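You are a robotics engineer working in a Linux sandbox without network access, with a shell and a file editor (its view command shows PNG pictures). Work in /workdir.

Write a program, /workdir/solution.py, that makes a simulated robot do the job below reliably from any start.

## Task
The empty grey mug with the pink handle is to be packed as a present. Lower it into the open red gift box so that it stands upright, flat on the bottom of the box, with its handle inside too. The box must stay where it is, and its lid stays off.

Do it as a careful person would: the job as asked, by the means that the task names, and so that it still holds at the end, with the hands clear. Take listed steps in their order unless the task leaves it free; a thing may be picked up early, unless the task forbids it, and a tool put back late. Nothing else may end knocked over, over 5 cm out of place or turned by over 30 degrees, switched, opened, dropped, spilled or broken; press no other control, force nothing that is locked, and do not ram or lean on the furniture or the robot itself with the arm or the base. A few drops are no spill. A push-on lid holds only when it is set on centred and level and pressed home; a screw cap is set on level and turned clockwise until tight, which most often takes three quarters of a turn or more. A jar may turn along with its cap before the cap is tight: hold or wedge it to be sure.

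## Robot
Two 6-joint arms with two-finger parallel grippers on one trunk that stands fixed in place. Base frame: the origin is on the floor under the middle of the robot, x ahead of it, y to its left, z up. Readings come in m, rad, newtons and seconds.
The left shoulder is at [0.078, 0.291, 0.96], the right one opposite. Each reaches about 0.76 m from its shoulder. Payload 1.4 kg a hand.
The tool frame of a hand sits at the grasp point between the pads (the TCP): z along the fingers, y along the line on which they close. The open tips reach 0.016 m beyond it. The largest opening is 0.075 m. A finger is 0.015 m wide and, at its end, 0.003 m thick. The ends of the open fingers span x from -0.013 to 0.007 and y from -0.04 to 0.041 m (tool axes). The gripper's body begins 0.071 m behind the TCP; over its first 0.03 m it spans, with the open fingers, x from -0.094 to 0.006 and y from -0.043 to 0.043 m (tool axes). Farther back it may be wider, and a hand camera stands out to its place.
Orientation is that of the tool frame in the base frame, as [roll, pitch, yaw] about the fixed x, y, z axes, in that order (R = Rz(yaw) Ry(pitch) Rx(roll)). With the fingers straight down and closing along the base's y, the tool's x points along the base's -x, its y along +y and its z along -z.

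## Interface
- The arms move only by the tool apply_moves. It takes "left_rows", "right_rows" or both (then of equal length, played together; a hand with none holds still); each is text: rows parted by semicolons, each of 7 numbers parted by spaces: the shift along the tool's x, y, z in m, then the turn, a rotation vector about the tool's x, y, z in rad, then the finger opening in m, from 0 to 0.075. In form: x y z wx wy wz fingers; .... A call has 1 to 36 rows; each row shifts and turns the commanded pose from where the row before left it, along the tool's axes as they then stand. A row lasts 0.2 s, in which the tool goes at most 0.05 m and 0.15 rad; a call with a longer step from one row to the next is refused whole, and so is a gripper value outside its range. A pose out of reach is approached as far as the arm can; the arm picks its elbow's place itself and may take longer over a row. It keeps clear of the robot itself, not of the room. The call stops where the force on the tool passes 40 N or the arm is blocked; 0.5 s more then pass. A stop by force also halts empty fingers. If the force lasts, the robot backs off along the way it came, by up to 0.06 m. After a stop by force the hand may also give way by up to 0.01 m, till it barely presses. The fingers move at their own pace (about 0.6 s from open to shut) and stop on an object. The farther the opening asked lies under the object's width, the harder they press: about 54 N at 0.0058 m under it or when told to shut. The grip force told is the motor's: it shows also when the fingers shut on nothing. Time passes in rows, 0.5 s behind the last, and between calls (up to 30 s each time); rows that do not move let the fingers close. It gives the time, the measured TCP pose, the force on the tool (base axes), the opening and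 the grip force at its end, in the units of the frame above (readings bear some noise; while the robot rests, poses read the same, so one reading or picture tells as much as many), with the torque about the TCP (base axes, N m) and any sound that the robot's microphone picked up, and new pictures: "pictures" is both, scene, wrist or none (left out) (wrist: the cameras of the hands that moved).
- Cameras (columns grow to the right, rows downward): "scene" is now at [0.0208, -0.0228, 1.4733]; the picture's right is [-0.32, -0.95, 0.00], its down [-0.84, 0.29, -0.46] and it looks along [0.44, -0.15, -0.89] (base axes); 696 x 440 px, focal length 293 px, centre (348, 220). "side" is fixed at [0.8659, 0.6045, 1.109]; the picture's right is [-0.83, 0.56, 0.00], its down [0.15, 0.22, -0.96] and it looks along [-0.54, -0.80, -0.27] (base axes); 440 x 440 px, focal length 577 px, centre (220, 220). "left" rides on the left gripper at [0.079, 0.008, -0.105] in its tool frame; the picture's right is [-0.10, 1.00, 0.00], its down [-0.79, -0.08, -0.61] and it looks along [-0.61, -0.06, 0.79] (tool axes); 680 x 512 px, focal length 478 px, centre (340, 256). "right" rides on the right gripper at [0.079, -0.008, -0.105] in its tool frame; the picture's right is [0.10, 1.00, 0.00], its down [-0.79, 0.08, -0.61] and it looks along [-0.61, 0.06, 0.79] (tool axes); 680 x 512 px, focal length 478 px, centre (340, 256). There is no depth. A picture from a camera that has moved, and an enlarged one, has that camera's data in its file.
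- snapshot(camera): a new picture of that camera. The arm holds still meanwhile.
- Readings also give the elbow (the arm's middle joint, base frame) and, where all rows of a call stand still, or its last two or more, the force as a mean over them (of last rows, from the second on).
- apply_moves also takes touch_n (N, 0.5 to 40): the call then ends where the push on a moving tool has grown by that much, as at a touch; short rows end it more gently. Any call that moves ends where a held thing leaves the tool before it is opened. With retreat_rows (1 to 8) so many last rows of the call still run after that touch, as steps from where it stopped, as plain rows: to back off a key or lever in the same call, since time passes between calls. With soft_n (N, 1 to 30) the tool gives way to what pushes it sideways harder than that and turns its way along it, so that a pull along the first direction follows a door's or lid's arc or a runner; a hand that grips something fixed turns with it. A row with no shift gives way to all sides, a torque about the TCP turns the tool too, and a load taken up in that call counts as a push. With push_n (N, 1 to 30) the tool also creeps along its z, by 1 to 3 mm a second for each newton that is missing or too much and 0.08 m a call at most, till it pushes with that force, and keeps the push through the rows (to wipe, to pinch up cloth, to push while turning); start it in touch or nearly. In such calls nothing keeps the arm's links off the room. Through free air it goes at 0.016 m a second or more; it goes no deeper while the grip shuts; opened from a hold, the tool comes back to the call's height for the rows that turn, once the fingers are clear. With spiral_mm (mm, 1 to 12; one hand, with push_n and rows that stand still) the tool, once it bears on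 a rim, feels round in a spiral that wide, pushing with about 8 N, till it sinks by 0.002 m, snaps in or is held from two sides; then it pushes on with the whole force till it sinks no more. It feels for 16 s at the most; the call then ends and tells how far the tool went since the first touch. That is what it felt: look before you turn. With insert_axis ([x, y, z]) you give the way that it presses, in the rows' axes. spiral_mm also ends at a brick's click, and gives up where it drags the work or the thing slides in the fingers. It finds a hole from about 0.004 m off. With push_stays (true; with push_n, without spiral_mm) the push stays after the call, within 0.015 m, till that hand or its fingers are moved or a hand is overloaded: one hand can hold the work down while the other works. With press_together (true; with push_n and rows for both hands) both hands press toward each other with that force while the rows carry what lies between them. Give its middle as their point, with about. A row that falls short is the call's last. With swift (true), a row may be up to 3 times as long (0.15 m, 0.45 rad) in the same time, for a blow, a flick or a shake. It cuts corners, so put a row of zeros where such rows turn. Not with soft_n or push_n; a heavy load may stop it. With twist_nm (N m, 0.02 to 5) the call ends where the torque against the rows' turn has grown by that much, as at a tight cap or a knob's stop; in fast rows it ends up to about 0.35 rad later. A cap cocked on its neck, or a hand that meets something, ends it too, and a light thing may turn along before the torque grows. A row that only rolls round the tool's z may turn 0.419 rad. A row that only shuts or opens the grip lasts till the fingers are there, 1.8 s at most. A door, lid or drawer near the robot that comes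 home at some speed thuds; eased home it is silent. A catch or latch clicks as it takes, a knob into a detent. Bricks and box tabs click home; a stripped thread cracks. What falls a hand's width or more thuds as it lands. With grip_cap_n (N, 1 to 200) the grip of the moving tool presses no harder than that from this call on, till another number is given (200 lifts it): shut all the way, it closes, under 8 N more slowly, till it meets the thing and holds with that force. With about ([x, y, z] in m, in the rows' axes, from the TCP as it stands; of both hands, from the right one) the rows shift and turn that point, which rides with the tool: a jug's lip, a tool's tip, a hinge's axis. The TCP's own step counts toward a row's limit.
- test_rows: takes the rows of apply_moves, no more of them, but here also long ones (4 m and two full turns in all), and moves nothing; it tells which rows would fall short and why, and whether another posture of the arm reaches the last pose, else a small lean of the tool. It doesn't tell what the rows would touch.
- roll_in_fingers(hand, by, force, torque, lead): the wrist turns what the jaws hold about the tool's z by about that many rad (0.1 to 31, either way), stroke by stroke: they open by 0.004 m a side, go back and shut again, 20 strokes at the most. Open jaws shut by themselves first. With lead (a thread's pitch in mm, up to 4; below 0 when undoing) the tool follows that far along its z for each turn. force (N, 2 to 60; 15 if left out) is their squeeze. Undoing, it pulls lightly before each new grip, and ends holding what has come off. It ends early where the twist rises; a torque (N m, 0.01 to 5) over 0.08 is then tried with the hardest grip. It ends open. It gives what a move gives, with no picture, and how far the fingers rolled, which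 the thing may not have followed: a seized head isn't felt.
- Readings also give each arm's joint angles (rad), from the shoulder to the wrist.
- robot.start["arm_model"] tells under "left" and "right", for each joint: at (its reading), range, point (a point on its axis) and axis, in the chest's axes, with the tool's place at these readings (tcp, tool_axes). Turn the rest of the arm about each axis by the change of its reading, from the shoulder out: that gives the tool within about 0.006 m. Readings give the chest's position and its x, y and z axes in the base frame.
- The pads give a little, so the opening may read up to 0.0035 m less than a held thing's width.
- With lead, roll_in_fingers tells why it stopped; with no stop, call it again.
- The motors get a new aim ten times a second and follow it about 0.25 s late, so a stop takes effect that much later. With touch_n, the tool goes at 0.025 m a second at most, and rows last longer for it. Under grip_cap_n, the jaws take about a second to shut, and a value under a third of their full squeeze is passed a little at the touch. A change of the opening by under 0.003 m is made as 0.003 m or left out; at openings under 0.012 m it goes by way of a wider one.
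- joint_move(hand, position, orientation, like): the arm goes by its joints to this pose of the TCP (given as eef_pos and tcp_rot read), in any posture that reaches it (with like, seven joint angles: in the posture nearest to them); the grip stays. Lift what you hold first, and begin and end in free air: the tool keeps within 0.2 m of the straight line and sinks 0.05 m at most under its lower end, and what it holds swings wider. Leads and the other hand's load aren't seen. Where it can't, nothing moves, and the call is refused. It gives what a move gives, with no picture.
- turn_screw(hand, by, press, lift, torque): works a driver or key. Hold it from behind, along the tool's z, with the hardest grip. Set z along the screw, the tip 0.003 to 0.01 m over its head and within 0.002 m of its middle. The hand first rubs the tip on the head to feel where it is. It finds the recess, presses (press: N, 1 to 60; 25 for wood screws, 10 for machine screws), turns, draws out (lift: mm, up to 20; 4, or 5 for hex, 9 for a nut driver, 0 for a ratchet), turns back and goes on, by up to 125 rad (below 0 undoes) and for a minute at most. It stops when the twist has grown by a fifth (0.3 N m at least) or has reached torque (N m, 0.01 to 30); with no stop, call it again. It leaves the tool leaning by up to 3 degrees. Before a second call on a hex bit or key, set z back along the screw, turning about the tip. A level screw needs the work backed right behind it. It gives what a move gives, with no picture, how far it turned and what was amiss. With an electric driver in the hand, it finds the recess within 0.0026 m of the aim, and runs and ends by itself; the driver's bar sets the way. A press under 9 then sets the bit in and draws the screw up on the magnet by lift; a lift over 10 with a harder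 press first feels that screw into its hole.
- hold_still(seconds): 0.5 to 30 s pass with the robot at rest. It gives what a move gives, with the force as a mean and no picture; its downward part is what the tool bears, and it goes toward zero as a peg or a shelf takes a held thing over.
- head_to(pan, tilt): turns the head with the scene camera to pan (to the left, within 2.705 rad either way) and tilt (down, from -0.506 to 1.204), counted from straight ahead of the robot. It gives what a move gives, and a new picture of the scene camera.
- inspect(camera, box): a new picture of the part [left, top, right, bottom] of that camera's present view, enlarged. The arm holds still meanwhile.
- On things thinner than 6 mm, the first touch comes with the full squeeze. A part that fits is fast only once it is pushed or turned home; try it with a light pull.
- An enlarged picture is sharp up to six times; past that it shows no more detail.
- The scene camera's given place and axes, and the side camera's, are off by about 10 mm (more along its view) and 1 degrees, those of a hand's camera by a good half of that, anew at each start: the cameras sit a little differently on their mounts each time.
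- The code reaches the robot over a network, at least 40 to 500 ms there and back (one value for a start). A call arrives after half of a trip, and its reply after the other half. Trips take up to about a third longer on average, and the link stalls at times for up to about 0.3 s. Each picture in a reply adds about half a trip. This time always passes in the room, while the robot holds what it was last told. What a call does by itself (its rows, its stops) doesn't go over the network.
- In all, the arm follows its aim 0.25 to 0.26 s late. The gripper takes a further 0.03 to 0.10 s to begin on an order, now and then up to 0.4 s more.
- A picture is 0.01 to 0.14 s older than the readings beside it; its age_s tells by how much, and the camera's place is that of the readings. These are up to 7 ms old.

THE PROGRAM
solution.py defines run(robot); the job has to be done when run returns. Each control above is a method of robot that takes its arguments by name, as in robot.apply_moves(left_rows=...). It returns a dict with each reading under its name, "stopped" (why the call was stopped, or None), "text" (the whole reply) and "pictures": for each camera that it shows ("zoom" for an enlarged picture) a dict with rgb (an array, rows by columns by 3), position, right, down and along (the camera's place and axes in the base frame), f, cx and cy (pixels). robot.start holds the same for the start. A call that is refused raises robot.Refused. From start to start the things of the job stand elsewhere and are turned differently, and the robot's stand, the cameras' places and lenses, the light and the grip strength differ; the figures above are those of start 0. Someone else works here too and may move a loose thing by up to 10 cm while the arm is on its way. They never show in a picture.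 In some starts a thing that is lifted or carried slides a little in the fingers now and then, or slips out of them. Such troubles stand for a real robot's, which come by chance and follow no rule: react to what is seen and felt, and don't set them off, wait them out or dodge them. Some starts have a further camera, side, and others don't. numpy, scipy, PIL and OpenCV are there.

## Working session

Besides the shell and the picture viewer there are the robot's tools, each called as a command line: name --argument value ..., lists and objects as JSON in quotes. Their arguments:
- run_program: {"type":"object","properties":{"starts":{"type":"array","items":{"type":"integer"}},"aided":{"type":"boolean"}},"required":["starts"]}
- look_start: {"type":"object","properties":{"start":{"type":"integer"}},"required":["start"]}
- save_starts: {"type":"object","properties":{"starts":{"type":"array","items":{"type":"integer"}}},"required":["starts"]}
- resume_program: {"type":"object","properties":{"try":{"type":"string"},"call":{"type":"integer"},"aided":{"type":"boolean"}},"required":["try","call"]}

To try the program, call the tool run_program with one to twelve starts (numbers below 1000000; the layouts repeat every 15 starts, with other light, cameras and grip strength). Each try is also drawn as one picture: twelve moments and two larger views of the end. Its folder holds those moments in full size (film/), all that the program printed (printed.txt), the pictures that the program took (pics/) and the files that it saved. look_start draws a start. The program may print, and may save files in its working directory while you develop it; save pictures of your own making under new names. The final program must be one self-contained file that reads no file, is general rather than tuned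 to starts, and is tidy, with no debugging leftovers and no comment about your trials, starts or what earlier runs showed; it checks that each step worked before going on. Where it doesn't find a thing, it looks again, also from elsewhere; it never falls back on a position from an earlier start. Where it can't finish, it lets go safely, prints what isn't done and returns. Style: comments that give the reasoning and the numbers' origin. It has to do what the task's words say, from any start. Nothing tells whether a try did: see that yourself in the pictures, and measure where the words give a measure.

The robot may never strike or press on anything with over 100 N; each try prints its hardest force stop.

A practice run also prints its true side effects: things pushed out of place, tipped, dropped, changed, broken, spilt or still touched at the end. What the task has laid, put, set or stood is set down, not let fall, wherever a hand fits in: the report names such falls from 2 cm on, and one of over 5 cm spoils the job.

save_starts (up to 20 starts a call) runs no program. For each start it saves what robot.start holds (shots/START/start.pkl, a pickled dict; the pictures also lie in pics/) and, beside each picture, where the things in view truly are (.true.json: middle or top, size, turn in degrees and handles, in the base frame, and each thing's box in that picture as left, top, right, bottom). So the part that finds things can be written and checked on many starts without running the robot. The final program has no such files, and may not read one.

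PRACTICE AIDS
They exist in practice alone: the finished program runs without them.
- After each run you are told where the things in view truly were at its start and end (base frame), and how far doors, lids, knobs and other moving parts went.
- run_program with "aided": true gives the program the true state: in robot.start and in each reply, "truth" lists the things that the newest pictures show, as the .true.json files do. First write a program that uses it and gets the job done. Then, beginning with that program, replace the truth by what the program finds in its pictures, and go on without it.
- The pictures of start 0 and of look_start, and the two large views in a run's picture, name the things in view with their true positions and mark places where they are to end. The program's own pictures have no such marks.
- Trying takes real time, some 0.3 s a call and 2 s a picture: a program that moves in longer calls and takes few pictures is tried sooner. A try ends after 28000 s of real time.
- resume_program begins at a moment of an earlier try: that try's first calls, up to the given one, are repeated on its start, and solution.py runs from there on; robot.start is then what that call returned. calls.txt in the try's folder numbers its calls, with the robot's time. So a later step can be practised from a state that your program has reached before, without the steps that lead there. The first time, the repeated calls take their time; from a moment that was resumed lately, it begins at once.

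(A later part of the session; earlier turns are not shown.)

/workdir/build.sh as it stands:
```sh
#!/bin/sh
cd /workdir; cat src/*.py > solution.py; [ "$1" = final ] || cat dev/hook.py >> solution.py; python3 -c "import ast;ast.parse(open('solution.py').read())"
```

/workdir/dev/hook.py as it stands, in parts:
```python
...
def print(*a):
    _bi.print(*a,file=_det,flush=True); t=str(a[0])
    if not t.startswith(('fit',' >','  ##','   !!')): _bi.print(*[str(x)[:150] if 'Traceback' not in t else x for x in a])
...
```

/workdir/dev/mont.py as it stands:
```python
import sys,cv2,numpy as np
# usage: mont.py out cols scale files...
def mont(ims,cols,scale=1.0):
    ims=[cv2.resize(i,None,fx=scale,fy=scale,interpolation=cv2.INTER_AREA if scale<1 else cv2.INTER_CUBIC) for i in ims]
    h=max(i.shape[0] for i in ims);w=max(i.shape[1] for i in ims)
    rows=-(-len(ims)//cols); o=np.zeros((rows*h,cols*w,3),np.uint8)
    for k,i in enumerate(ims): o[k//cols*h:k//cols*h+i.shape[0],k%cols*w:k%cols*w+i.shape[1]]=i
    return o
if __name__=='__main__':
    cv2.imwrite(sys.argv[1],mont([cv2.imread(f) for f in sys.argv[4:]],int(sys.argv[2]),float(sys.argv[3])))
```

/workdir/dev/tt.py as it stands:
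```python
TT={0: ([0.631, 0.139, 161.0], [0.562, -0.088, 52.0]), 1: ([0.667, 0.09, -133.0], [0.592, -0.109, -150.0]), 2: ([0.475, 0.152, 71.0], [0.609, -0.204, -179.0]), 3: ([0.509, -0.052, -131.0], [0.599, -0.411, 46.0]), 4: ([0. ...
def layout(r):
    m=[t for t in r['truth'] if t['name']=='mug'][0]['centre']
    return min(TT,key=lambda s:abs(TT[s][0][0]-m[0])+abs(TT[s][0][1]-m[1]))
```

```bash
cd /workdir && cat dev/hook.py dev/ly.py dev/load.py dev/ed.py dev/su.py dev/so.py dev/p1.py
```

```text
# ======================= development hook =======================
import pickle as _pk, time as _tm, traceback as _tb
def _r(x,k=1e3,n=1): return np.round(np.asarray(x,float)*k,n).tolist()
class _Rec:
    def __init__(s,robot): s._r=robot; s.log=[]; s.start=robot.start; s.Refused=robot.Refused
    def __getattr__(s,n):
        f=getattr(s._r,n)
        def g(**k):
            r=f(**k); s.log.append((n,k,r))
            if r.get('stopped') or 'sound' in r.get('text','') : print('   !!',len(s.log),n,r.get('stopped'),[l for l in r['text'].split('\n') if 'sound' in l or 'stop' in l])
            return r
        return g
_S={'n':0,'fits':[]}
import builtins as _bi
_det=open('detail.txt','w')
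def print(*a):
    _bi.print(*a,file=_det,flush=True); t=str(a[0])
    if not t.startswith(('fit',' >','  ##','   !!')): _bi.print(*[str(x)[:150] if 'Traceback' not in t else x for x in a])
def _draw(cam,things,pic):
    im=pic.rgb[...,::-1].copy()
    for t in things:
        _,u,n,K=visible_marks(cam,pic,t,things)
        if not len(u): continue
        w=max(0.0009*pixels_per_metre(cam,pic,t),1.5); off,st=find_edges(pic,u,n,K,w)
        for p,o,s in zip(u,off,st): cv2.circle(im,tuple(np.round(p*8).astype(int)),9,(0,255,0) if s>3 and abs(o)<=w else (255,0,255),-1,cv2.LINE_AA,3)
    return im
_fit=fit
def fit(cameras,things,*a,**k):
    import sys
    _fit(cameras,things,*a,**k); who=sys._getframe(1).f_code.co_name; 
    if who in('best_fit','seeds','find_mount'): return
    _report(cameras,things,who)
def _report(cameras,things,who):
    _S['n']+=1
    ims=[_draw(c,things,p) for c in cameras for p in c.pictures]; H=max(i.shape[0] for i in ims)
    cv2.imwrite('fit%03d_%s.jpg'%(_S['n'],who),np.hstack([np.pad(i,((0,H-i.shape[0]),(0,0),(0,0))) for i in ims]),[1,90])
    s='fit%03d c%d %s'%(_S['n'],len(_S['rec'].log),who)
    for t in things:
        s+=' | '+' '.join('%.2f/%d'%agreement(c,t,things) for c in cameras)
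        if t.doubt[0]>1e-5: s+=' p%s y%.0f l%.1f d%s'%(_r(t.p),t.yaw/DEG,t.lean/DEG,_r(t.p-t.expected.p))
    for c in cameras:
        if c.doubt[0]>1e-5: s+=' | cam%s %s'%(_r(c.p-c.expected.p,n=0),_r(turn_vector(c.R@c.expected.R.T),1/DEG))
    print(s)
_bf=best_fit
def best_fit(cameras,things,*a,**k):
    import sys
    r=_bf(cameras,things,*a,**k); _report(cameras,things,sys._getframe(3).f_code.co_name); return r
_fm=find_mount
def find_mount(p,told,o):
    r=_fm(p,told,o); print('fit mount %.2f'%r[0],_r(r[1].p-told.p)); return r
def _wrap(cls,name,after=None):
    f=getattr(cls,name)
    def g(self,*a,**k):
        try: r=f(self,*a,**k)
        except Trouble as e: print('  ##',name,'trouble:',e); raise
        if after: after(self,r,*a,**k)
        return r
    setattr(cls,name,g)
def _truth(link): return [(t['name'][-3:],t['centre'],t['yaw'],t['tilt'],t['foot_top_z'][0]) for t in link.now.get('truth',[]) if t['name'] in('mug','gift box') and 'centre' in t]
def _true(link):
    T={t['name']:t for t in link.now.get('truth',[]) if 'centre' in t}
    if 'mug' not in T or 'gift box' not in T: return ''
    m,b=T['mug'],T['gift box']; w=(m['yaw']+20)*DEG
    M=upright(np.array(m['centre'])-.0192*heading(w-20*DEG+12*DEG)*0-.0192*heading(w-17*DEG),w); B=upright(b['centre'],b['yaw']*DEG)
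    return 'TRUE mug %s y%.0f tilt %s foot %.0f box %s y%.0f clear %.0f'%(_r(m['centre'][:2],n=0),m['yaw'],m['tilt'],m['foot_top_z'][0]*1e3-750,_r(b['centre'][:2],n=0),b['yaw'],(BOX_ROOM-abs((B.inv()@M).outward(MUG_POINTS)[:,:2]).max())*1e3)
def _state(tag):
    def f(j,r,*a,**k):
        if j.arm is None or j.held is None: print(' >',tag); return
        m=j.in_hand(); b=j.box.inv()@m
        print(' >',tag,'c%d t%.0f'%(len(_S['rec'].log),j.link.now['clock']),'mug',_r(m.p,n=0),'inbox',_r(b.p),'yaw %.0f lean %.1f'%(b.yaw/DEG,b.lean/DEG),'w %.1f'%(j.arm.width()*1e3),'Fz',j.link.now[j.arm.side+'_wrist_force'][2],'spare %.0f'%(j.arm.spare_reach(j.arm.pose())*1e3),*(['off',_r(m.p-a[0].p)] if a and isinstance(a[0],Pose) else []),_true(j.link))
    return f
for _n in('approach','take','lift','carry','steer','let_go','watch'): _wrap(Job,_n,_state(_n))
_wrap(Job,'survey',lambda j,r:print(' > survey packed',j.packed(),*_truth(j.link)))
_bs=best_staging
def best_staging(arms,mug,box,table):
    r=_bs(arms,mug,box,table); im=cv2.cvtColor(np.clip(table.room*2500,0,255).astype(np.uint8),cv2.COLOR_GRAY2BGR); im[table.room==0]=(0,0,255)
    for q in table.free_places(mug.p): cv2.circle(im,tuple(((q[:2]-table.corner)/table.CELL).astype(int)),0,(0,160,0),-1)
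    if r[1]:
        cv2.circle(im,tuple(((r[3].p[:2]-table.corner)/table.CELL).astype(int)),13,(255,0,0),1); G=mug@r[2].inv()
        print(' > staging cost %.1f %s tilt %.0f to'%(r[0],r[1].side,np.arccos(-G.R[2,2])/DEG),_r(r[3].p),'%.0f'%(r[3].yaw/DEG))
    else: print(' > no staging')
    cv2.imwrite('table%03d.png'%_S['n'],cv2.resize(im.transpose(1,0,2)[::-1,::-1],None,fx=2.5,fy=2.5))
    return r
_rp=rising_place
def rising_place(arm,held,mug,box,table):
    r=_rp(arm,held,mug,box,table); aside=MUG_R*level(held.inv().p)
    g=lambda q:'gap %.0f/%.0f room %.0f/%.0f spare %.0f'%(gap_to_box(q.outward(MUG_POINTS),box)*1e3,gap_to_box(q.outward(MUG_POINTS+aside),box)*1e3,table.room_at(q.p)*1e3,table.room_at(q.outward(aside))*1e3,arm.spare_reach((q@held.inv()).shifted(CARRY_HEIGHT*UP))*1e3)
    print(' > rise at',_r((r.p-mug.p)[:2],n=0),'to box %.0f -> %.0f'%(np.linalg.norm(box.p-mug.p)*1e3,np.linalg.norm(box.p-r.p)*1e3),g(mug),'->',g(r)); return r
_br=best_righting
def best_righting(arms,mug,box,table):
    t=_tm.process_time(); r=_br(arms,mug,box,table); _pk.dump((mug.p,mug.R,box.p,box.R,table.room,table.corner),open('lying%03d.pkl'%_S['n'],'wb'))
    print('lying at',_r(place_of(mug),n=0),'opening %.0f'%(np.arctan2(mug.R[1,2],mug.R[0,2])/DEG),'handle %.0f'%(mug.yaw/DEG),'cost %.1f'%r[0],*([r[1].side,'tilt %.0f'%(np.arccos(-r[2].R[2,2])/DEG),'y_up %.0f'%(np.arccos(abs((mug@r[2].inv()).R[2,1]))/DEG),'to',_r(r[3].p,n=0)] if r[1] else []),'%.0fs'%(_tm.process_time()-t))
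    return r
_bp=best_packing
def best_packing(arms,mug,box):
    import sys
    c,a,held=_bp(arms,mug,box)
    if a and sys._getframe(1).f_code.co_name!='best_staging':
        G=mug@held.inv(); az=np.arctan2(G.R[1,2],G.R[0,2]); c2,m=best_seat(a,held,box)
        print(' > plan cost %.1f %s side %d tilt %.0f swing %.0f handle %.0f play %.1f'%(c,a.side,np.sign(np.cross(heading(az),G.p-mug.p)[2]),np.arccos(-G.R[2,2])/DEG,(az-a.azimuth_to(mug.p))/DEG,wrap(mug.yaw-az)/DEG,seat(box,m.yaw,lowered_points(held))[1]*1e3))
    return c,a,held
def _ser(x):
    if isinstance(x,Camera): return ('cam',x.p,x.R,x.doubt,[dict(rgb=p.rgb,f=p.f,cx=p.centre[0]+.5,cy=p.centre[1]+.5,position=p.told.p,right=p.told.R[:,0],down=p.told.R[:,1],along=p.told.R[:,2]) for p in x.pictures],[(q.p,q.R,s) for q,s in x.screens],(x.own[0].p,x.own[0].R,x.own[1]) if x.own else None,x.pivot and (x.pivot.p,x.pivot.R))
    if isinstance(x,Body): return ('body',x.p,x.R,x.doubt,x.marks.__name__)
    if isinstance(x,Pose): return ('pose',x.p,x.R)
    if isinstance(x,list) and x and isinstance(x[0],Pose): return ('list',[_ser(y) for y in x])
    return ('raw',x)
_S['dumps']=[]
def _dump(name):
    f=globals()[name]
    def g(*a):
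        T=[r['truth'] for _,_,r in _S['rec'].log if r.get('truth')]
        _S['dumps'].append((name,len(_S['rec'].log),[_ser(x) for x in a],T[-2:])); return f(*a)
    globals()[name]=g
for _n in('find_camera','find_held'): _dump(_n)
_run=run
def run(robot):
    rec=_S['rec']=_Rec(robot); t=_tm.process_time()
    try: _run(rec)
    except Exception: print(_tb.format_exc())
    finally:
        _pk.dump((rec.start,[(n,k,{a:b for a,b in r.items() if a!='pictures' or n=='head_to'}) for n,k,r in rec.log]),open('log.pkl','wb')); _pk.dump(_S['dumps'],open('dumps.pkl','wb')); print('calls',len(rec.log),'cpu %.0f'%(_tm.process_time()-t))
__name__='x'
exec(open('dev/p1.py').read())
def load_case(f):
    mp,mR,bp,bR,room,corner=pickle.load(open(f,'rb')); t=TableMap.__new__(TableMap); t.room,t.corner=room,corner
    return Pose(mp,mR),Pose(bp,bR),t
def joints(arm,pose):
    reading=arm.as_read(pose); shoulder,wrist,neck=arm.joints_at(reading); span=np.linalg.norm(wrist-shoulder); out=level(wrist-arm.base)
    fold=np.arccos(np.clip((span**2+arm.fore**2-arm.upper**2)/(2*span*arm.fore),-1,1)); bend=np.arcsin((wrist[2]-shoulder[2])/span)-fold-np.arctan2(neck[2],neck@out)
    return np.array([(arm.upper+arm.fore-span)*1e3,bend/DEG,np.arccos(neck@reading.R[:,2])/DEG,np.arccos(np.clip(np.cross(np.cross(UP,out),neck)@reading.R[:,0],-1,1))/DEG])
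def gaps(arm,tool,box,table,load=()):
    wrist=arm.joints_at(tool)[1]+block(*[(-0.035,0,0.035)]*3); p=np.vstack([tool.outward(WHOLE_HAND),wrist,*load]); h=p[:,2]-TABLE_Z
    return np.array([gap_to_box(p,box),h.min(),np.maximum(table.room_at(p),h-.055).min()])*1e3
import glob,sys,pickle,json
sys.path.insert(0,'/workdir/dev')
for _f in sorted(glob.glob('/workdir/src/*.py')): exec(compile(open(_f).read(),_f,'exec'))
from tt import TT
from mont import mont
np.set_printoptions(precision=4, suppress=True, linewidth=170)
def draw(cam,things,pic=None,crop=None):
    pic=pic or cam.pictures[0]; im=pic.rgb[...,::-1].copy(); al=[]
    for t in things:
        _,u,n,K=visible_marks(cam,pic,t,things)
        if not len(u): continue
        w=max(0.0009*pixels_per_metre(cam,pic,t),1.5); off,st=find_edges(pic,u,n,K,w); al.append(u)
        for p,o,s in zip(u,off,st): cv2.circle(im,tuple(np.round(p*8).astype(int)),10,(0,255,0) if s>3 and abs(o)<=w else (255,0,255),-1,cv2.LINE_AA,3)
    if crop and al:
        u=np.vstack(al); a=np.maximum(u.min(0)-crop,0).astype(int); b=(u.max(0)+crop).astype(int); im=im[a[1]:b[1],a[0]:b[0]]
    return im
def tool(r,h): return Pose(r[h+'_eef_pos'],Rotation.from_euler('xyz',r[h+'_tcp_rot']).as_matrix())
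def now_at(start,log,c):
    n=dict(start)
    for _,_,r in log[:c]: n.update(r)
    return n
class F:
    def __init__(s,p): s.p='/workdir/'+p; s.s=open(s.p).read()
    def sub(s,a,b,n=1):
        assert a in s.s,a
        s.s=s.s.replace(a,b) if n==0 else s.s.replace(a,b,n); return s
    def cut(s,a,b,new):
        i=s.s.index(a); j=s.s.index(b,i) if b else len(s.s); s.s=s.s[:i]+new+s.s[j:]; return s
    def __enter__(s): return s
    def __exit__(s,t,*a):
        if t is None: open(s.p,'w').write(s.s)
exec(open('dev/load.py').read())
import re
for d in sorted(glob.glob('runs/'+sys.argv[1]),key=lambda s:int(s.split('start')[1])):
    start,log=pickle.load(open(d+'/log.pkl','rb')); B=[];M=[]
    for c,r in enumerate([start]+[r for _,_,r in log]):
        T={t['name']:t for t in r.get('truth') or [] if 'centre' in t}
        if 'gift box' in T: B.append((c,*T['gift box']['centre'],T['gift box']['yaw'],T['gift box']['tilt']))
        if 'mug' in T: m=T['mug']; M.append((c,*m['centre'],m['yaw'],m['tilt'],m['foot_top_z'][0]))
    txt=open(d+'/detail.txt').read(); s=''
    if B:
        B=np.array(B); M=np.array(M); mv=np.linalg.norm(B[:,1:4]-B[0,1:4],axis=1)
        W=[(float(a),float(b),float(c)) for a,b,c in re.findall(r' > watch .* tilt (\S+) foot (\S+) box.* clear (\S+)',txt)]; W=np.array(W).reshape(-1,3)
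        low=W[W[:,1]<100]
        s='boxmove %.0f@c%d yaw %.0f | maxtilt %.0f | first watch tilt %.0f foot %.0f | inside clear %s tilt %s'%(mv.max()*1e3,B[mv.argmax(),0],abs(wrap((B[:,4]-B[0,4])*DEG)).max()/DEG,M[:,5].max(),*(W[0,:2] if len(W) else (0,0)),low[:,2].astype(int).tolist(),low[:,0].astype(int).tolist())
    sh=[sum(float(a)*int(b) for a,b in re.findall(r'(\d\.\d\d)/(\d+)',l.split('|')[2]))/max(1,sum(int(b) for a,b in re.findall(r'(\d\.\d\d)/(\d+)',l.split('|')[2]))) for l in txt.split('\n') if re.match(r'fit\d+ c\d+ watch',l)]
    print(d[5:],s,'| watches %d minshare %.2f'%(len(sh),min(sh,default=0)),'w',re.findall(r' > take .* w (\S+)',txt),re.findall(r' > watch .* w (\S+)',txt)[-1:],'spare',min(map(int,re.findall(r'spare (-?\d+)',txt)),default=0))
exec(open('dev/load.py').read())
def mugT(r):
    for t in r.get('truth') or []:
        if t['name']=='mug' and 'centre' in t: return t
tot=0
for d in sorted(glob.glob('runs/'+sys.argv[1])):
    try: start,log=pickle.load(open(d+'/log.pkl','rb'))
    except Exception: continue
    g=None; n_g=0
    for c,(n,k,r) in enumerate(log):
        if n!='apply_moves': continue
        h='left' if 'left_rows' in k else 'right'
        rows=np.array([[float(v) for v in x.split()] for x in k[h+'_rows'].split(';')])
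        if rows[0,6]==0 and g is None: g=dict(h=h,t=r['clock'],p=np.array(r[h+'_eef_pos']),path=0,last=np.array(r[h+'_eef_pos']),w=[r[h+'_grip_width']],m=mugT(r)); n_g+=1; tot+=1; continue
        if g and h==g['h']:
            p=np.array(r[h+'_eef_pos']); g['path']+=np.linalg.norm(p-g['last']); g['last']=p
            if r['stopped'] and 'left the tool' in r['stopped']:
                m=mugT(r); m2=[mugT(x[2]) for x in log[c+1:c+6] if mugT(x[2])]; m2=m2[-1] if m2 else None; mb=mugT(log[c-1][2])
                print('%-12s c%-3d grip#%d t+%.1f path %3.0f up %3.0f across %3.0f row %s/%d step %.0f w %s before tilt %s foot %s -> after %s'%(d[5:],c+1,n_g,r['clock']-g['t'],g['path']*1e3,(p-g['p'])[2]*1e3,np.linalg.norm((p-g['p'])[:2])*1e3,r['stopped'].split()[3],len(rows),np.linalg.norm(rows[0,:3])*1e3,np.round(np.array(g['w'])*1e3,1)[-3:],mb and mb['tilt'],mb and round(mb['foot_top_z'][0]*1e3-750),m2 and (np.round((np.array(m2['centre'])-g['m']['centre'])*1e3).astype(int).tolist(),m2['tilt']) if g['m'] else None)); g=None
            elif rows[0,6]>0: g=None
            else: g['w'].append(r[h+'_grip_width'])
print(tot,'grips')
exec(open('dev/load.py').read())
import time
class FR:
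    def __init__(s,st): s.start=st
st=pickle.load(open('shots/0/start.pkl','rb'))
link=Link(FR(st)); arms=[Arm(link,h) for h in('left','right')]
for a in arms: a.mount=a.reading().inv()@Picture(st['pictures'][a.side]).told
def describe(arms,mug,box):
    t=time.time(); c,a,held=best_packing(arms,mug,box)
    if a is None: return 'none %.1fs'%(time.time()-t)
    G=mug@held.inv(); tilt=np.arccos(-G.R[2,2]); az=np.arctan2(G.R[1,2],G.R[0,2]); c2,m=best_seat(a,held,box); T=m@held.inv(); az2=np.arctan2(T.R[1,2],T.R[0,2])
    return 'cost %5.1f (%4.1f) %5s side %2d tilt %2.0f swing %3.0f %3.0f handle %4.0f play %.1f spare %.0f %.0f gap %.0f  %.1fs'%(c,c2,a.side,np.sign(np.cross(heading(az),G.p-mug.p)[2]),tilt/DEG,(az-a.azimuth_to(mug.p))/DEG,(az2-a.azimuth_to(box.p))/DEG,wrap(mug.yaw-az)/DEG,seat(box,m.yaw,lowered_points(held))[1]*1e3,a.spare_reach(G.shifted(CARRY_HEIGHT*UP))*1e3,a.spare_reach(T.shifted(CARRY_HEIGHT*UP))*1e3,gap_to_box(T.outward(HAND_POINTS),box)*1e3,time.time()-t)
def truth(s):
    (x,y,w),(bx,by,bw)=TT[s]; w=(w+17)*DEG
    return upright(np.array([x,y,.75])-.019*heading(w),w),upright((bx,by,.75),bw*DEG)
if __name__=='__main__':
  for s in TT: print(s,describe(arms,*truth(s)))
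```

```bash
cd /workdir && cp -r src dev/src_v8wip && ./build.sh && echo built
```

```text
built
```

run_program --starts '[89,90,91,92,93,94,95,96,97,98,99,100]' --aided true

```text
start 89: the program ran to its end; ended at 130 s after 102 calls; force stops 0; side effects: none; picture: runs/032_start89/film.png
truly, at the start (base frame, m): mug middle [0.686, -0.023, 0.8], turned -64.0 degrees; gift box middle [0.546, -0.244, 0.798], turned 149.0 degrees; box lid middle [0.59, 0.33, 0.776], turned -90.0 degrees; pen pot middle [0.59, -0.53, 0.799], turned -90.0 degrees
truly, at the end (base frame, m): mug middle [0.545, -0.25, 0.804], turned -96.0 degrees; pen pot middle [0.59, -0.53, 0.799], turned -90.0 degrees; gift box middle [0.546, -0.244, 0.799], turned 149.0 degrees; box lid middle [0.59, 0.33, 0.776], turned -90.0 degrees
truly, parts that move: ink pad lid turns from 0 (shut) to 180 (open) degrees: 180 at the start, 180 to 180 on the way, 180 at the end; stapler arm turns from 0 (shut) to 9 (open) degrees: -0 at the start, -0 to -0 on the way, -0 at the end; kitchen scale tare button slides from 0 (shut) to 2 (open) mm: -0 at the start, -0 to -0 on the way, -0 at the end; punch button slides from 0 (shut) to 6 (open) mm: -0 at the start, -0 to -0 on the way, -0 at the end
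Done: the mug stands in the box, handle inside, and the hands are clear.
calls 102 cpu 13

start 90: the program ran to its end; ended at 103 s after 77 calls; force stops 0; side effects: none; picture: runs/032_start90/film.png
truly, at the start (base frame, m): mug middle [0.631, 0.139, 0.8], turned 161.0 degrees; gift box middle [0.562, -0.088, 0.798], turned 52.0 degrees; box lid middle [0.59, 0.33, 0.776], turned -90.0 degrees
truly, at the end (base frame, m): mug middle [0.561, -0.083, 0.804], turned 168.0 degrees; gift box top [0.562, -0.088, 0.754], turned 52.0 degrees; pen pot middle [0.59, -0.356, 0.799], turned -90.0 degrees
truly, parts that move: stapler arm turns from 0 (shut) to 9 (open) degrees: -0 at the start, -0 to -0 on the way, -0 at the end; ink pad lid turns from 0 (shut) to 180 (open) degrees: 180 at the start, 180 to 180 on the way, 180 at the end
Done: the mug stands in the box, handle inside, and the hands are clear.
calls 77 cpu 12

start 91: the program ran to its end; ended at 144 s after 84 calls; force stops 0; side effects: none; picture: runs/032_start91/film.png
truly, at the start (base frame, m): mug middle [0.667, 0.09, 0.8], turned -133.0 degrees; gift box top [0.592, -0.109, 0.754], turned -150.0 degrees; gift box middle [0.592, -0.109, 0.798], turned -150.0 degrees; box lid middle [0.64, 0.28, 0.776], turned -90.0 degrees
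truly, at the end (base frame, m): mug middle [0.582, -0.118, 0.804], turned -116.0 degrees
truly, parts that move: stapler arm turns from 0 (shut) to 9 (open) degrees: -0 at the start, -0 to -0 on the way, -0 at the end; ink pad lid turns from 0 (shut) to 180 (open) degrees: 180 at the start, 180 to 180 on the way, 180 at the end
Starting over: the mug is no longer under the hand.
Done: the mug stands in the box, handle inside, and the hands are clear.
calls 84 cpu 13

start 92: the program ran to its end; ended at 71 s after 40 calls; force stops 0; side effects: mug was dropped, not set down; picture: runs/032_start92/film.png
truly, at the start (base frame, m): mug middle [0.475, 0.152, 0.8], turned 71.0 degrees; gift box middle [0.609, -0.204, 0.798], turned -179.0 degrees; box lid middle [0.54, 0.33, 0.776], turned -90.0 degrees; pen pot middle [0.54, -0.501, 0.799], turned -90.0 degrees
truly, at the end (base frame, m): mug middle [0.618, -0.174, 0.804], turned -6.0 degrees; gift box top [0.618, -0.179, 0.754], turned -170.0 degrees; pen pot middle [0.54, -0.501, 0.799], turned -90.0 degrees; box lid middle [0.54, 0.33, 0.776], turned -90.0 degrees
truly, parts that move: stapler arm turns from 0 (shut) to 9 (open) degrees: -0 at the start, -0 to -0 on the way, -0 at the end; ink pad lid turns from 0 (shut) to 180 (open) degrees: 180 at the start, 180 to 180 on the way, 180 at the end; kitchen scale tare button slides from 0 (shut) to 2 (open) mm: -0 at the start, -0 to -0 on the way, -0 at the end; punch button slides from 0 (shut) to 6 (open) mm: -0 at the start, -0 to -0 on the way, -0 at the end
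Starting over: the right arm was stopped (stopped in row 1 (right hand): the held thing left the tool; the commanded pose is now the measured one).
Done: the mug stands in the box, handle inside, and the hands are clear.
But the box is 28 mm from where it stood at first.
calls 40 cpu 6

start 93: the program ran to its end; ended at 106 s after 77 calls; force stops 0; side effects: none; picture: runs/032_start93/film.png
truly, at the start (base frame, m): mug middle [0.509, -0.052, 0.8], turned -131.0 degrees; box lid middle [0.59, 0.28, 0.776], turned -90.0 degrees; gift box middle [0.599, -0.411, 0.798], turned 46.0 degrees; pen pot middle [0.59, -0.571, 0.799], turned -90.0 degrees
truly, at the end (base frame, m): mug middle [0.596, -0.406, 0.804], turned 160.0 degrees; gift box middle [0.599, -0.411, 0.799], turned 46.0 degrees; pen pot middle [0.59, -0.571, 0.799], turned -90.0 degrees
truly, parts that move: ink pad lid turns from 0 (shut) to 180 (open) degrees: 180 at the start, 180 to 180 on the way, 180 at the end; stapler arm turns from 0 (shut) to 9 (open) degrees: -0 at the start, -0 to -0 on the way, -0 at the end
Done: the mug stands in the box, handle inside, and the hands are clear.
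calls 77 cpu 9

start 94: the program ran to its end; ended at 148 s after 110 calls; force stops 0; side effects: none; picture: runs/032_start94/film.png
truly, at the start (base frame, m): mug middle [0.634, 0.052, 0.8], turned -112.0 degrees; gift box middle [0.653, -0.156, 0.798], turned -41.0 degrees; pen pot middle [0.701, -0.35, 0.799], turned -90.0 degrees
truly, at the end (base frame, m): mug middle [0.651, -0.16, 0.804], turned -108.0 degrees
truly, parts that move: stapler arm turns from 0 (shut) to 9 (open) degrees: -0 at the start, -0 to -0 on the way, -0 at the end; ink pad lid turns from 0 (shut) to 180 (open) degrees: 180 at the start, 180 to 180 on the way, 180 at the end; kitchen scale tare button slides from 0 (shut) to 2 (open) mm: -0 at the start, -0 to -0 on the way, -0 at the end; punch button slides from 0 (shut) to 6 (open) mm: -0 at the start, -0 to -0 on the way, -0 at the end
Done: the mug stands in the box, handle inside, and the hands are clear.
calls 110 cpu 14

start 95: the program ran to its end; ended at 239 s after 155 calls; force stops 0; side effects: none; picture: runs/032_start95/film.png
truly, at the start (base frame, m): mug middle [0.617, 0.091, 0.8], turned 33.0 degrees; gift box middle [0.643, -0.128, 0.798], turned -88.0 degrees; box lid middle [0.64, 0.33, 0.776], turned -90.0 degrees
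truly, at the end (base frame, m): mug middle [0.657, -0.123, 0.804], turned 30.0 degrees
truly, parts that move: stapler arm turns from 0 (shut) to 9 (open) degrees: -0 at the start, -0 to -0 on the way, -0 at the end; ink pad lid turns from 0 (shut) to 180 (open) degrees: 180 at the start, 180 to 180 on the way, 180 at the end; kitchen scale tare button slides from 0 (shut) to 2 (open) mm: -0 at the start, -0 to -0 on the way, -0 at the end
Starting over: the mug is no longer under the hand.
Done: the mug stands in the box, handle inside, and the hands are clear.
calls 155 cpu 27

start 96: the program ran to its end; ended at 174 s after 112 calls; force stops 0; side effects: none; picture: runs/032_start96/film.png
truly, at the start (base frame, m): mug middle [0.632, 0.111, 0.8], turned -91.0 degrees; box lid middle [0.59, 0.38, 0.776], turned -90.0 degrees; gift box middle [0.581, -0.166, 0.798], turned 164.0 degrees; pen pot middle [0.634, -0.35, 0.799], turned -90.0 degrees
truly, at the end (base frame, m): mug middle [0.575, -0.172, 0.804], turned 179.0 degrees; box lid middle [0.59, 0.38, 0.776], turned -90.0 degrees
truly, parts that move: stapler arm turns from 0 (shut) to 9 (open) degrees: -0 at the start, -0 to -0 on the way, -0 at the end; ink pad lid turns from 0 (shut) to 180 (open) degrees: 180 at the start, 180 to 180 on the way, 180 at the end; kitchen scale tare button slides from 0 (shut) to 2 (open) mm: -0 at the start, -0 to -0 on the way, -0 at the end; punch button slides from 0 (shut) to 6 (open) mm: -0 at the start, -0 to -0 on the way, -0 at the end
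Starting over: the mug is no longer where it was.
Done: the mug stands in the box, handle inside, and the hands are clear.
calls 112 cpu 21

start 97: the program ran to its end; ended at 145 s after 98 calls; force stops 0; side effects: none; picture: runs/032_start97/film.png
truly, at the start (base frame, m): mug middle [0.477, 0.16, 0.8], turned 153.0 degrees; gift box middle [0.529, -0.164, 0.798], turned 121.0 degrees; pen pot middle [0.54, -0.319, 0.799], turned -90.0 degrees; box lid middle [0.54, 0.38, 0.776], turned -90.0 degrees; stapler arm middle [0.755, 0.248, 0.791], turned to -0.0 degrees (shut 0.0, open 9.0); stapler middle [0.755, 0.25, 0.766], turned -90.0 degrees; torn sticker middle [0.745, -0.278, 0.75], turned -78.0 degrees
truly, at the end (base frame, m): mug middle [0.532, -0.156, 0.804], turned 143.0 degrees; box lid middle [0.54, 0.38, 0.776], turned -90.0 degrees; pen pot middle [0.54, -0.319, 0.799], turned -90.0 degrees
truly, parts that move: stapler arm turns from 0 (shut) to 9 (open) degrees: -0 at the start, -0 to -0 on the way, -0 at the end; ink pad lid turns from 0 (shut) to 180 (open) degrees: 180 at the start, 180 to 180 on the way, 180 at the end
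Starting over: the mug is no longer where it was.
Starting over: the right arm was stopped (stopped in row 3 (right hand): the held thing left the tool; the commanded pose is now the measured one).
Done: the mug stands in the box, handle inside, and the hands are clear.
calls 98 cpu 13

start 98: the program ran to its end; ended at 99 s after 72 calls; force stops 0; side effects: none; picture: runs/032_start98/film.png
truly, at the start (base frame, m): mug middle [0.576, 0.069, 0.8], turned 40.0 degrees; gift box top [0.53, -0.105, 0.754], turned -144.0 degrees; gift box middle [0.53, -0.105, 0.798], turned -144.0 degrees; pen pot middle [0.54, -0.337, 0.799], turned -90.0 degrees; box lid middle [0.54, 0.33, 0.776], turned -90.0 degrees
truly, at the end (base frame, m): mug middle [0.541, -0.103, 0.804], turned 61.0 degrees; pen pot middle [0.54, -0.337, 0.799], turned -90.0 degrees; box lid middle [0.54, 0.33, 0.776], turned -90.0 degrees
truly, parts that move: stapler arm turns from 0 (shut) to 9 (open) degrees: -0 at the start, -0 to -0 on the way, -0 at the end; ink pad lid turns from 0 (shut) to 180 (open) degrees: 180 at the start, 180 to 180 on the way, 180 at the end; kitchen scale tare button slides from 0 (shut) to 2 (open) mm: -0 at the start, -0 to -0 on the way, -0 at the end
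Done: the mug stands in the box, handle inside, and the hands are clear.
calls 72 cpu 5

start 99: the program ran to its end; ended at 118 s after 86 calls; force stops 0; side effects: none; picture: runs/032_start99/film.png
truly, at the start (base frame, m): mug middle [0.557, 0.02, 0.8], turned -127.0 degrees; gift box top [0.595, -0.158, 0.754], turned -137.0 degrees; gift box middle [0.595, -0.158, 0.798], turned -137.0 degrees; pen pot middle [0.625, -0.4, 0.799], turned -90.0 degrees
truly, at the end (base frame, m): mug middle [0.593, -0.161, 0.804], turned -112.0 degrees; box lid middle [0.59, 0.33, 0.776], turned -90.0 degrees; pen pot middle [0.625, -0.4, 0.799], turned -90.0 degrees
truly, parts that move: ink pad lid turns from 0 (shut) to 180 (open) degrees: 180 at the start, 180 to 180 on the way, 180 at the end; stapler arm turns from 0 (shut) to 9 (open) degrees: -0 at the start, -0 to -0 on the way, -0 at the end; punch button slides from 0 (shut) to 6 (open) mm: -0 at the start, -0 to -0 on the way, -0 at the end
Starting over: the mug is no longer under the hand.
Done: the mug stands in the box, handle inside, and the hands are clear.
calls 86 cpu 8

start 100: the program ran to its end; ended at 196 s after 131 calls; force stops 0; side effects: none; picture: runs/032_start100/film.png
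truly, at the start (base frame, m): mug middle [0.677, 0.061, 0.8], turned -70.0 degrees; gift box middle [0.703, -0.146, 0.798], turned -131.0 degrees; pen pot middle [0.64, -0.478, 0.799], turned -90.0 degrees
truly, at the end (base frame, m): mug middle [0.702, -0.15, 0.804], turned -115.0 degrees; pen pot middle [0.64, -0.478, 0.799], turned -90.0 degrees
truly, parts that move: stapler arm turns from 0 (shut) to 9 (open) degrees: -0 at the start, -0 to -0 on the way, -0 at the end; ink pad lid turns from 0 (shut) to 180 (open) degrees: 180 at the start, 180 to 180 on the way, 180 at the end; kitchen scale tare button slides from 0 (shut) to 2 (open) mm: -0 at the start, -0 to -0 on the way, -0 at the end; punch button slides from 0 (shut) to 6 (open) mm: -0 at the start, -0 to -0 on the way, -0 at the end
Starting over: the mug is no longer under the hand.
Done: the mug stands in the box, handle inside, and the hands are clear.
calls 131 cpu 37
```

```bash
cd /workdir && python3 dev/su.py '032*' && python3 dev/so.py '0[123]*' | tail -40 && grep -v '^fit' runs/032_start92/detail.txt | cut -c1-260
```

```text
032_start89 boxmove 1@c92 yaw 0 | maxtilt 5 | first watch tilt 4 foot 129 | inside clear [13, 12] tilt [0, 0] | watches 5 minshare 0.88 w ['8.0', '7.0'] ['7.0'] spare 14
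032_start90 boxmove 1@c68 yaw 0 | maxtilt 3 | first watch tilt 3 foot 141 | inside clear [13, 13, 7, 9] tilt [1, 1, 1, 1] | watches 7 minshare 0.79 w ['8.6'] ['8.4'] spare 46
032_start91 boxmove 1@c73 yaw 0 | maxtilt 4 | first watch tilt 4 foot 138 | inside clear [9, 8] tilt [0, 0] | watches 5 minshare 0.88 w ['8.0'] ['7.6'] spare 35
032_start92 boxmove 27@c33 yaw 9 | maxtilt 10 | first watch tilt 10 foot 102 | inside clear [] tilt [] | watches 1 minshare 0.86 w ['7.5'] ['3.1'] spare 42
032_start93 boxmove 1@c66 yaw 0 | maxtilt 8 | first watch tilt 7 foot 129 | inside clear [12, 11] tilt [1, 1] | watches 5 minshare 0.84 w ['6.7'] ['5.8'] spare 15
032_start94 boxmove 1@c99 yaw 0 | maxtilt 4 | first watch tilt 4 foot 143 | inside clear [12, 12] tilt [0, 0] | watches 5 minshare 0.90 w ['8.0', '8.9'] ['8.2'] spare 36
032_start95 boxmove 1@c144 yaw 0 | maxtilt 7 | first watch tilt 3 foot 131 | inside clear [10, 11] tilt [1, 2] | watches 5 minshare 0.83 w ['7.3', '9.5', '8.8'] ['8.0'] spare 19
032_start96 boxmove 1@c101 yaw 0 | maxtilt 4 | first watch tilt 1 foot 134 | inside clear [10, 8] tilt [1, 1] | watches 5 minshare 0.78 w ['7.2', '8.4'] ['8.1'] spare 40
032_start97 boxmove 1@c87 yaw 0 | maxtilt 4 | first watch tilt 4 foot 131 | inside clear [10, 8, 12] tilt [2, 1, 1] | watches 5 minshare 0.71 w ['7.5', '7.5'] ['7.1'] spare 31
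032_start98 boxmove 1@c61 yaw 0 | maxtilt 2 | first watch tilt 2 foot 141 | inside clear [11, 9] tilt [0, 0] | watches 5 minshare 0.91 w ['7.8'] ['7.7'] spare 35
032_start99 boxmove 1@c76 yaw 0 | maxtilt 6 | first watch tilt 6 foot 137 | inside clear [10, 12, 12] tilt [3, 0, 0] | watches 6 minshare 0.89 w ['8.5'] ['7.2'] spare 43
032_start100 boxmove 1@c120 yaw 0 | maxtilt 8 | first watch tilt 8 foot 143 | inside clear [9, 8] tilt [0, 1] | watches 5 minshare 0.92 w ['7.4', '9.6'] ['7.4'] spare 10
010_start1   c322 grip#6 t+5.0 path 152 up 152 across   2 row 8/8 step 14 w [9.2 8.9] before tilt 2 foot 6 -> after ([20, -70, -1], 0)
010_start1   c363 grip#7 t+3.9 path 114 up 113 across   5 row 6/8 step 14 w [13.2  7.8] before tilt 7 foot -5 -> after ([1, 53, 0], 0)
010_start1   c382 grip#8 t+4.1 path 116 up 115 across   3 row 6/8 step 15 w [9.5 8.6] before tilt 2 foot 0 -> after ([15, -39, 0], 0)
010_start11  c19  grip#1 t+4.8 path 114 up 112 across   4 row 6/8 step 14 w [8.4 8.2] before tilt 1 foot 5 -> after ([-27, -20, 0], 0)
010_start5   c154 grip#3 t+4.3 path 122 up 121 across   5 row 6/8 step 14 w [10.7  8.4] before tilt 4 foot 0 -> after ([-25, 36, 0], 0)
011_start25  c24  grip#1 t+5.8 path  81 up  58 across  45 row 8/11 step 7 w [8.1 8.1 8.1] before tilt 1 foot 19 -> after ([-24, 25, -1], 0)
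012_start35  c20  grip#1 t+3.9 path  81 up  79 across   8 row 4/9 step 14 w [8.2 7.7] before tilt 0 foot 1 -> after ([-7, 0, -1], 0)
012_start37  c20  grip#1 t+6.8 path 237 up 160 across 102 row 6/18 step 17 w [7.8 7.8 7.8] before tilt 2 foot 131 -> after ([7157, -6849, -60764], 66)
014_start53  c21  grip#1 t+3.6 path  94 up  90 across   4 row 5/9 step 14 w [7. 7.] before tilt 1 foot 0 -> after ([38, 5, 0], 0)
014_start59  c74  grip#3 t+4.6 path 167 up 166 across   5 row 9/9 step 14 w [8.8 7.4] before tilt 2 foot 1 -> after ([17, 43, -24], 89)
014_start60  c27  grip#1 t+5.4 path 129 up 128 across   4 row 7/9 step 14 w [7. 7.] before tilt 1 foot 2 -> after ([-22, 71, 0], 0)
019_start69  c24  grip#1 t+4.2 path  68 up  49 across  35 row 2/2 step 17 w [7.8 7.8 7.8] before tilt 1 foot 23 -> after ([14, 7, 0], 0)
019_start69  c45  grip#2 t+9.9 path 349 up 146 across 149 row 11/12 step 17 w [7.5 7.5 7.5] before tilt 1 foot 123 -> after ([5, -209, -9], 89)
019_start70  c55  grip#2 t+6.7 path 125 up  81 across  79 row 5/5 step 16 w [8.4 8.2 8.2] before tilt 2 foot 22 -> after ([34, 28, 0], 0)
026_start210 c72  grip#3 t+4.6 path  91 up  59 across  52 row 3/3 step 16 w [8.4 8.3 8.3] before tilt 2 foot 21 -> after ([50, 101, -24], 89)
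030_start87  c23  grip#1 t+6.7 path 143 up 115 across  33 row 4/7 step 15 w [8. 8. 8.] before tilt 2 foot 23 -> after ([-49, 72, -12], 89)
032_start92  c33  grip#1 t+25.4 path 521 up 153 across 373 row 1/1 step 5 w [3.3 3.1 3.1] before tilt 7 foot 107 -> after ([143, -328, 4], 0)
032_start97  c31  grip#1 t+5.2 path  78 up  54 across  39 row 3/3 step 15 w [7.5 7.3 7.3] before tilt 1 foot 27 -> after ([9, -9, 0], 0)
164 grips
 > survey packed False ('mug', [0.475, 0.152, 0.8], 71.0, 0, 0.75)
 > plan cost 4.1 right side 1 tilt 48 swing 8 handle 38 play 12.7
 > approach c13 t21 mug [468.0, 101.0, 793.0] inbox [-136.7, 298.8, 43.3] yaw 91 lean 3.8 w 45.1 Fz -0.2 spare 79 TRUE mug [475.0, 152.0] y71 tilt 0 foot 0 box [609.0, -204.0] y-179 clear -356
 > rise at [105.0, -180.0] to box 364 -> 158 gap 232/258 room 54/22 spare 42 -> gap 49/84 room 93/126 spare 62
 > take c20 t30 mug [467.0, 139.0, 751.0] inbox [-136.5, 336.9, 1.1] yaw 91 lean 0.0 w 7.5 Fz 2.1 spare 82 TRUE mug [475.0, 154.0] y73 tilt 1 foot 0 box [609.0, -204.0] y-179 clear -358
 > lift c21 t32 mug [466.0, 139.0, 767.0] inbox [-137.2, 336.9, 17.6] yaw 91 lean 0.4 w 8.6 Fz -3.7 spare 78 TRUE mug [470.0, 154.0] y74 tilt 4 foot -2 box [609.0, -204.0] y-179 clear -358
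 > carry c23 t36 mug [565.0, -35.0, 774.0] inbox [-43.4, 159.4, 24.8] yaw 71 lean 1.6 w 3.3 Fz -4.5 spare 98 off [-6.3, 5.5, -1.2] TRUE mug [575.0, -25.0] y61 tilt 10 foot -4 box [609.0, -204.0] y-179 clear -177
 > carry c25 t42 mug [601.0, -196.0, 883.0] inbox [-13.0, -2.1, 133.7] yaw 47 lean 1.5 w 3.1 Fz -2.9 spare 74 off [-5.6, 6.7, 1.5] TRUE mug [617.0, -186.0] y38 tilt 10 foot 101 box [609.0, -204.0] y-179 clear -10
 > watch c31 t50 mug [598.0, -182.0, 864.0] inbox [-14.8, 11.0, 114.7] yaw 57 lean 11.2 w 3.1 Fz -5.2 spare 73 TRUE mug [617.0, -186.0] y37 tilt 10 foot 102 box [609.0, -204.0] y-179 clear -9
   !! 33 apply_moves stopped in row 1 (right hand): the held thing left the tool; the commanded pose is now the measured one ['stopped in row 1 (right hand): the held thing left the tool; the commanded pose is now the measured one']
  ## steer trouble: the right arm was stopped (stopped in row 1 (right hand): the held thing left the tool; the commanded pose is now the measured one)
Starting over: the right arm was stopped (stopped in row 1 (right hand): the held thing left the tool; the commanded pose is now the measured one).
 > survey packed True ('mug', [0.618, -0.174, 0.804], -6.0, 0, 0.754)
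Done: the mug stands in the box, handle inside, and the hands are clear.
But the box is 28 mm from where it stood at first.
calls 40 cpu 6
```

View /workdir/runs/032_start92/film.png

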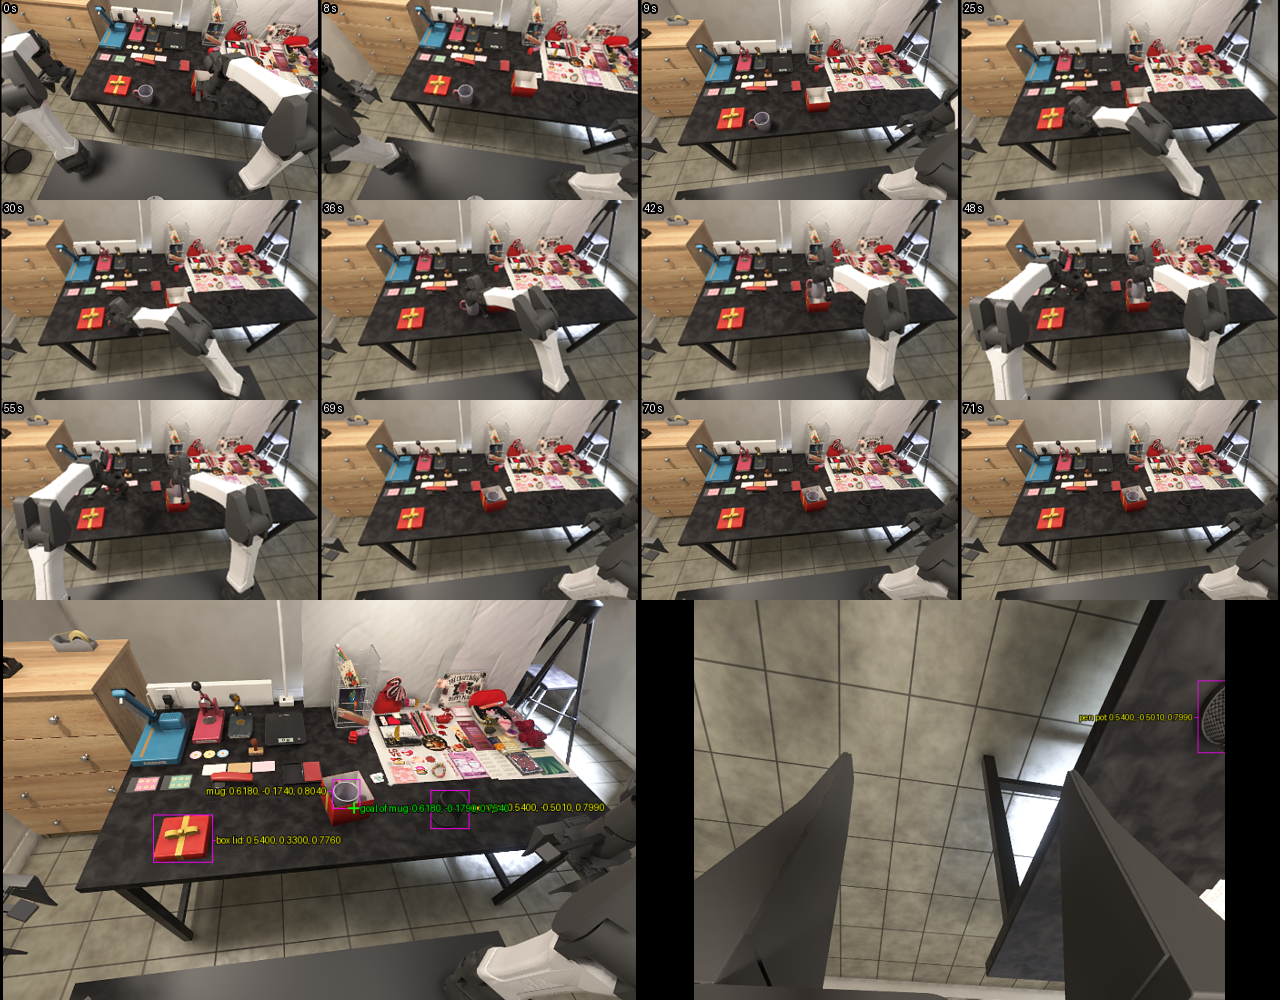

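```bash
cd /workdir && cat > dev/gw.py <<'E'
exec(open('dev/load.py').read())
def mugT(r):
    for t in r.get('truth') or []:
        if t['name']=='mug' and 'centre' in t: return t
rows_=[]
for d in sorted(glob.glob('runs/'+sys.argv[1])):
    try: start,log=pickle.load(open(d+'/log.pkl','rb'))
    except Exception: continue
    g=None
    for c,(n,k,r) in enumerate(log):
        if n!='apply_moves': continue
        h='left' if 'left_rows' in k else 'right'
        rows=np.array([[float(v) for v in x.split()] for x in k[h+'_rows'].split(';')])
        if rows[0,6]==0 and g is None: g=dict(h=h,c=c,w=[r[h+'_grip_width']],t=[0]); continue
        if g and h==g['h']:
            out=r['stopped'] and 'left the tool' in r['stopped']
            if out or rows[0,6]>0:
                if len(g['w'])>1: rows_.append((min(g['w'])*1e3,d[5:],g['c']+1,bool(out),np.round(np.array(g['w'][:7]+[g['w'][-1]])*1e3,1).tolist(),g['t'][:7]))
                g=None
            else: g['w'].append(r[h+'_grip_width']); m=mugT(r); g['t'].append(m and m['tilt'])
for r in sorted(rows_)[:22]: print('%.1f'%r[0],*r[1:])
print(len(rows_), np.percentile([r[0] for r in rows_],[5,10,25,50,75,95]))
E
python3 dev/gw.py '0[123]*'
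```

```text
3.1 032_start92 20 True [7.5, 8.6, 3.3, 3.3, 3.3, 3.1, 3.1, 3.1] [0, 4, 9, 10, 10, 10, 7]
5.3 012_start35 38 False [11.4, 7.8, 7.8, 7.0, 6.1, 6.1, 6.1, 5.3] [0, 4, 5, 13, 7, 4, 4]
5.4 010_start1 81 False [9.2, 7.8, 7.6, 7.6, 7.3, 7.0, 6.5, 5.4] [0, 3, 5, 5, 5, 4, 8]
5.8 029_start211 16 False [8.3, 7.7, 7.7, 7.5, 7.5, 7.5, 6.0, 5.8] [0, 2, 2, 3, 3, 4, 12]
5.8 032_start93 21 False [6.7, 6.7, 6.7, 6.7, 6.7, 5.9, 5.8, 5.8] [0, 1, 1, 2, 2, 8, 1]
5.9 011_start19 62 False [6.0, 5.9, 5.9, 5.9, 6.0, 6.0, 6.0, 6.0] [0, 1, 1, 2, 0, 0, 1]
6.1 011_start25 42 False [7.8, 7.5, 14.8, 6.1, 6.1, 6.1, 6.1, 6.1] [0, 2, 20, 3, 2, 2, 2]
6.1 013_start35 25 False [7.5, 7.5, 7.5, 7.5, 6.8, 6.1, 6.1, 6.1] [0, 1, 1, 0, 4, 9, 2]
6.1 030_start81 17 False [6.7, 6.7, 6.7, 6.7, 6.7, 6.7, 6.1, 6.1] [0, 1, 2, 2, 1, 2, 4]
6.2 010_start1 144 False [9.7, 9.5, 7.0, 7.0, 7.0, 7.0, 7.0, 6.2] [0, 2, 10, 12, 4, 4, 4]
6.2 012_start34 64 False [8.5, 8.2, 8.0, 6.5, 6.4, 6.4, 6.4, 6.2] [0, 2, 2, 11, 1, 1, 1]
6.2 019_start72 20 False [7.6, 7.3, 6.2, 6.2, 6.2, 6.2, 6.2, 6.2] [0, 2, 5, 7, 3, 2, 1]
6.3 010_start7 406 False [6.5, 6.4, 6.4, 6.4, 6.4, 6.3, 6.3, 6.3] [0, 1, 2, 2, 10, 10, 9]
6.3 012_start24 16 False [7.3, 7.3, 7.3, 7.3, 6.6, 6.6, 6.6, 6.3] [0, 0, 0, 4, 6, 5, 5]
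6.3 030_start85 30 False [6.3, 6.3, 6.3, 6.3, 6.3, 6.3, 6.3, 6.3] [0, 2, 2, 2, 2, 2, 1]
6.4 010_start7 19 False [7.2, 6.5, 6.4, 6.4, 6.4, 6.4, 6.4, 6.4] [0, 2, 2, 2, 8, 8, 9]
6.4 010_start7 465 False [6.7, 6.4, 6.4, 6.4, 6.4, 6.4, 6.4, 6.4] [0, 1, 2, 2, 10, 6, 6]
6.5 011_start21 31 False [6.5, 6.5, 6.5, 6.5, 6.5, 6.5, 6.5, 6.5] [0, 2, 2, 2, 1, 1, 2]
6.5 013_start33 18 False [6.7, 6.7, 6.7, 6.5, 6.5, 6.5, 6.5, 6.5] [0, 2, 2, 2, 2, 4, 1]
6.5 019_start66 19 False [6.5, 6.5, 6.5, 6.5, 6.5, 6.5, 6.5, 6.5] [0, 1, 1, 2, 2, 2, 2]
6.5 019_start70 18 False [7.2, 7.2, 7.2, 6.7, 6.7, 6.7, 6.7, 6.5] [0, 2, 2, 4, 4, 4, 4]
6.6 022_start211 16 False [7.7, 7.0, 7.0, 7.0, 7.0, 6.6, 6.6, 6.6] [0, 2, 4, 4, 2, 1, 1]
155 [6.1  6.4  7.   7.4  8.15 8.93]
```

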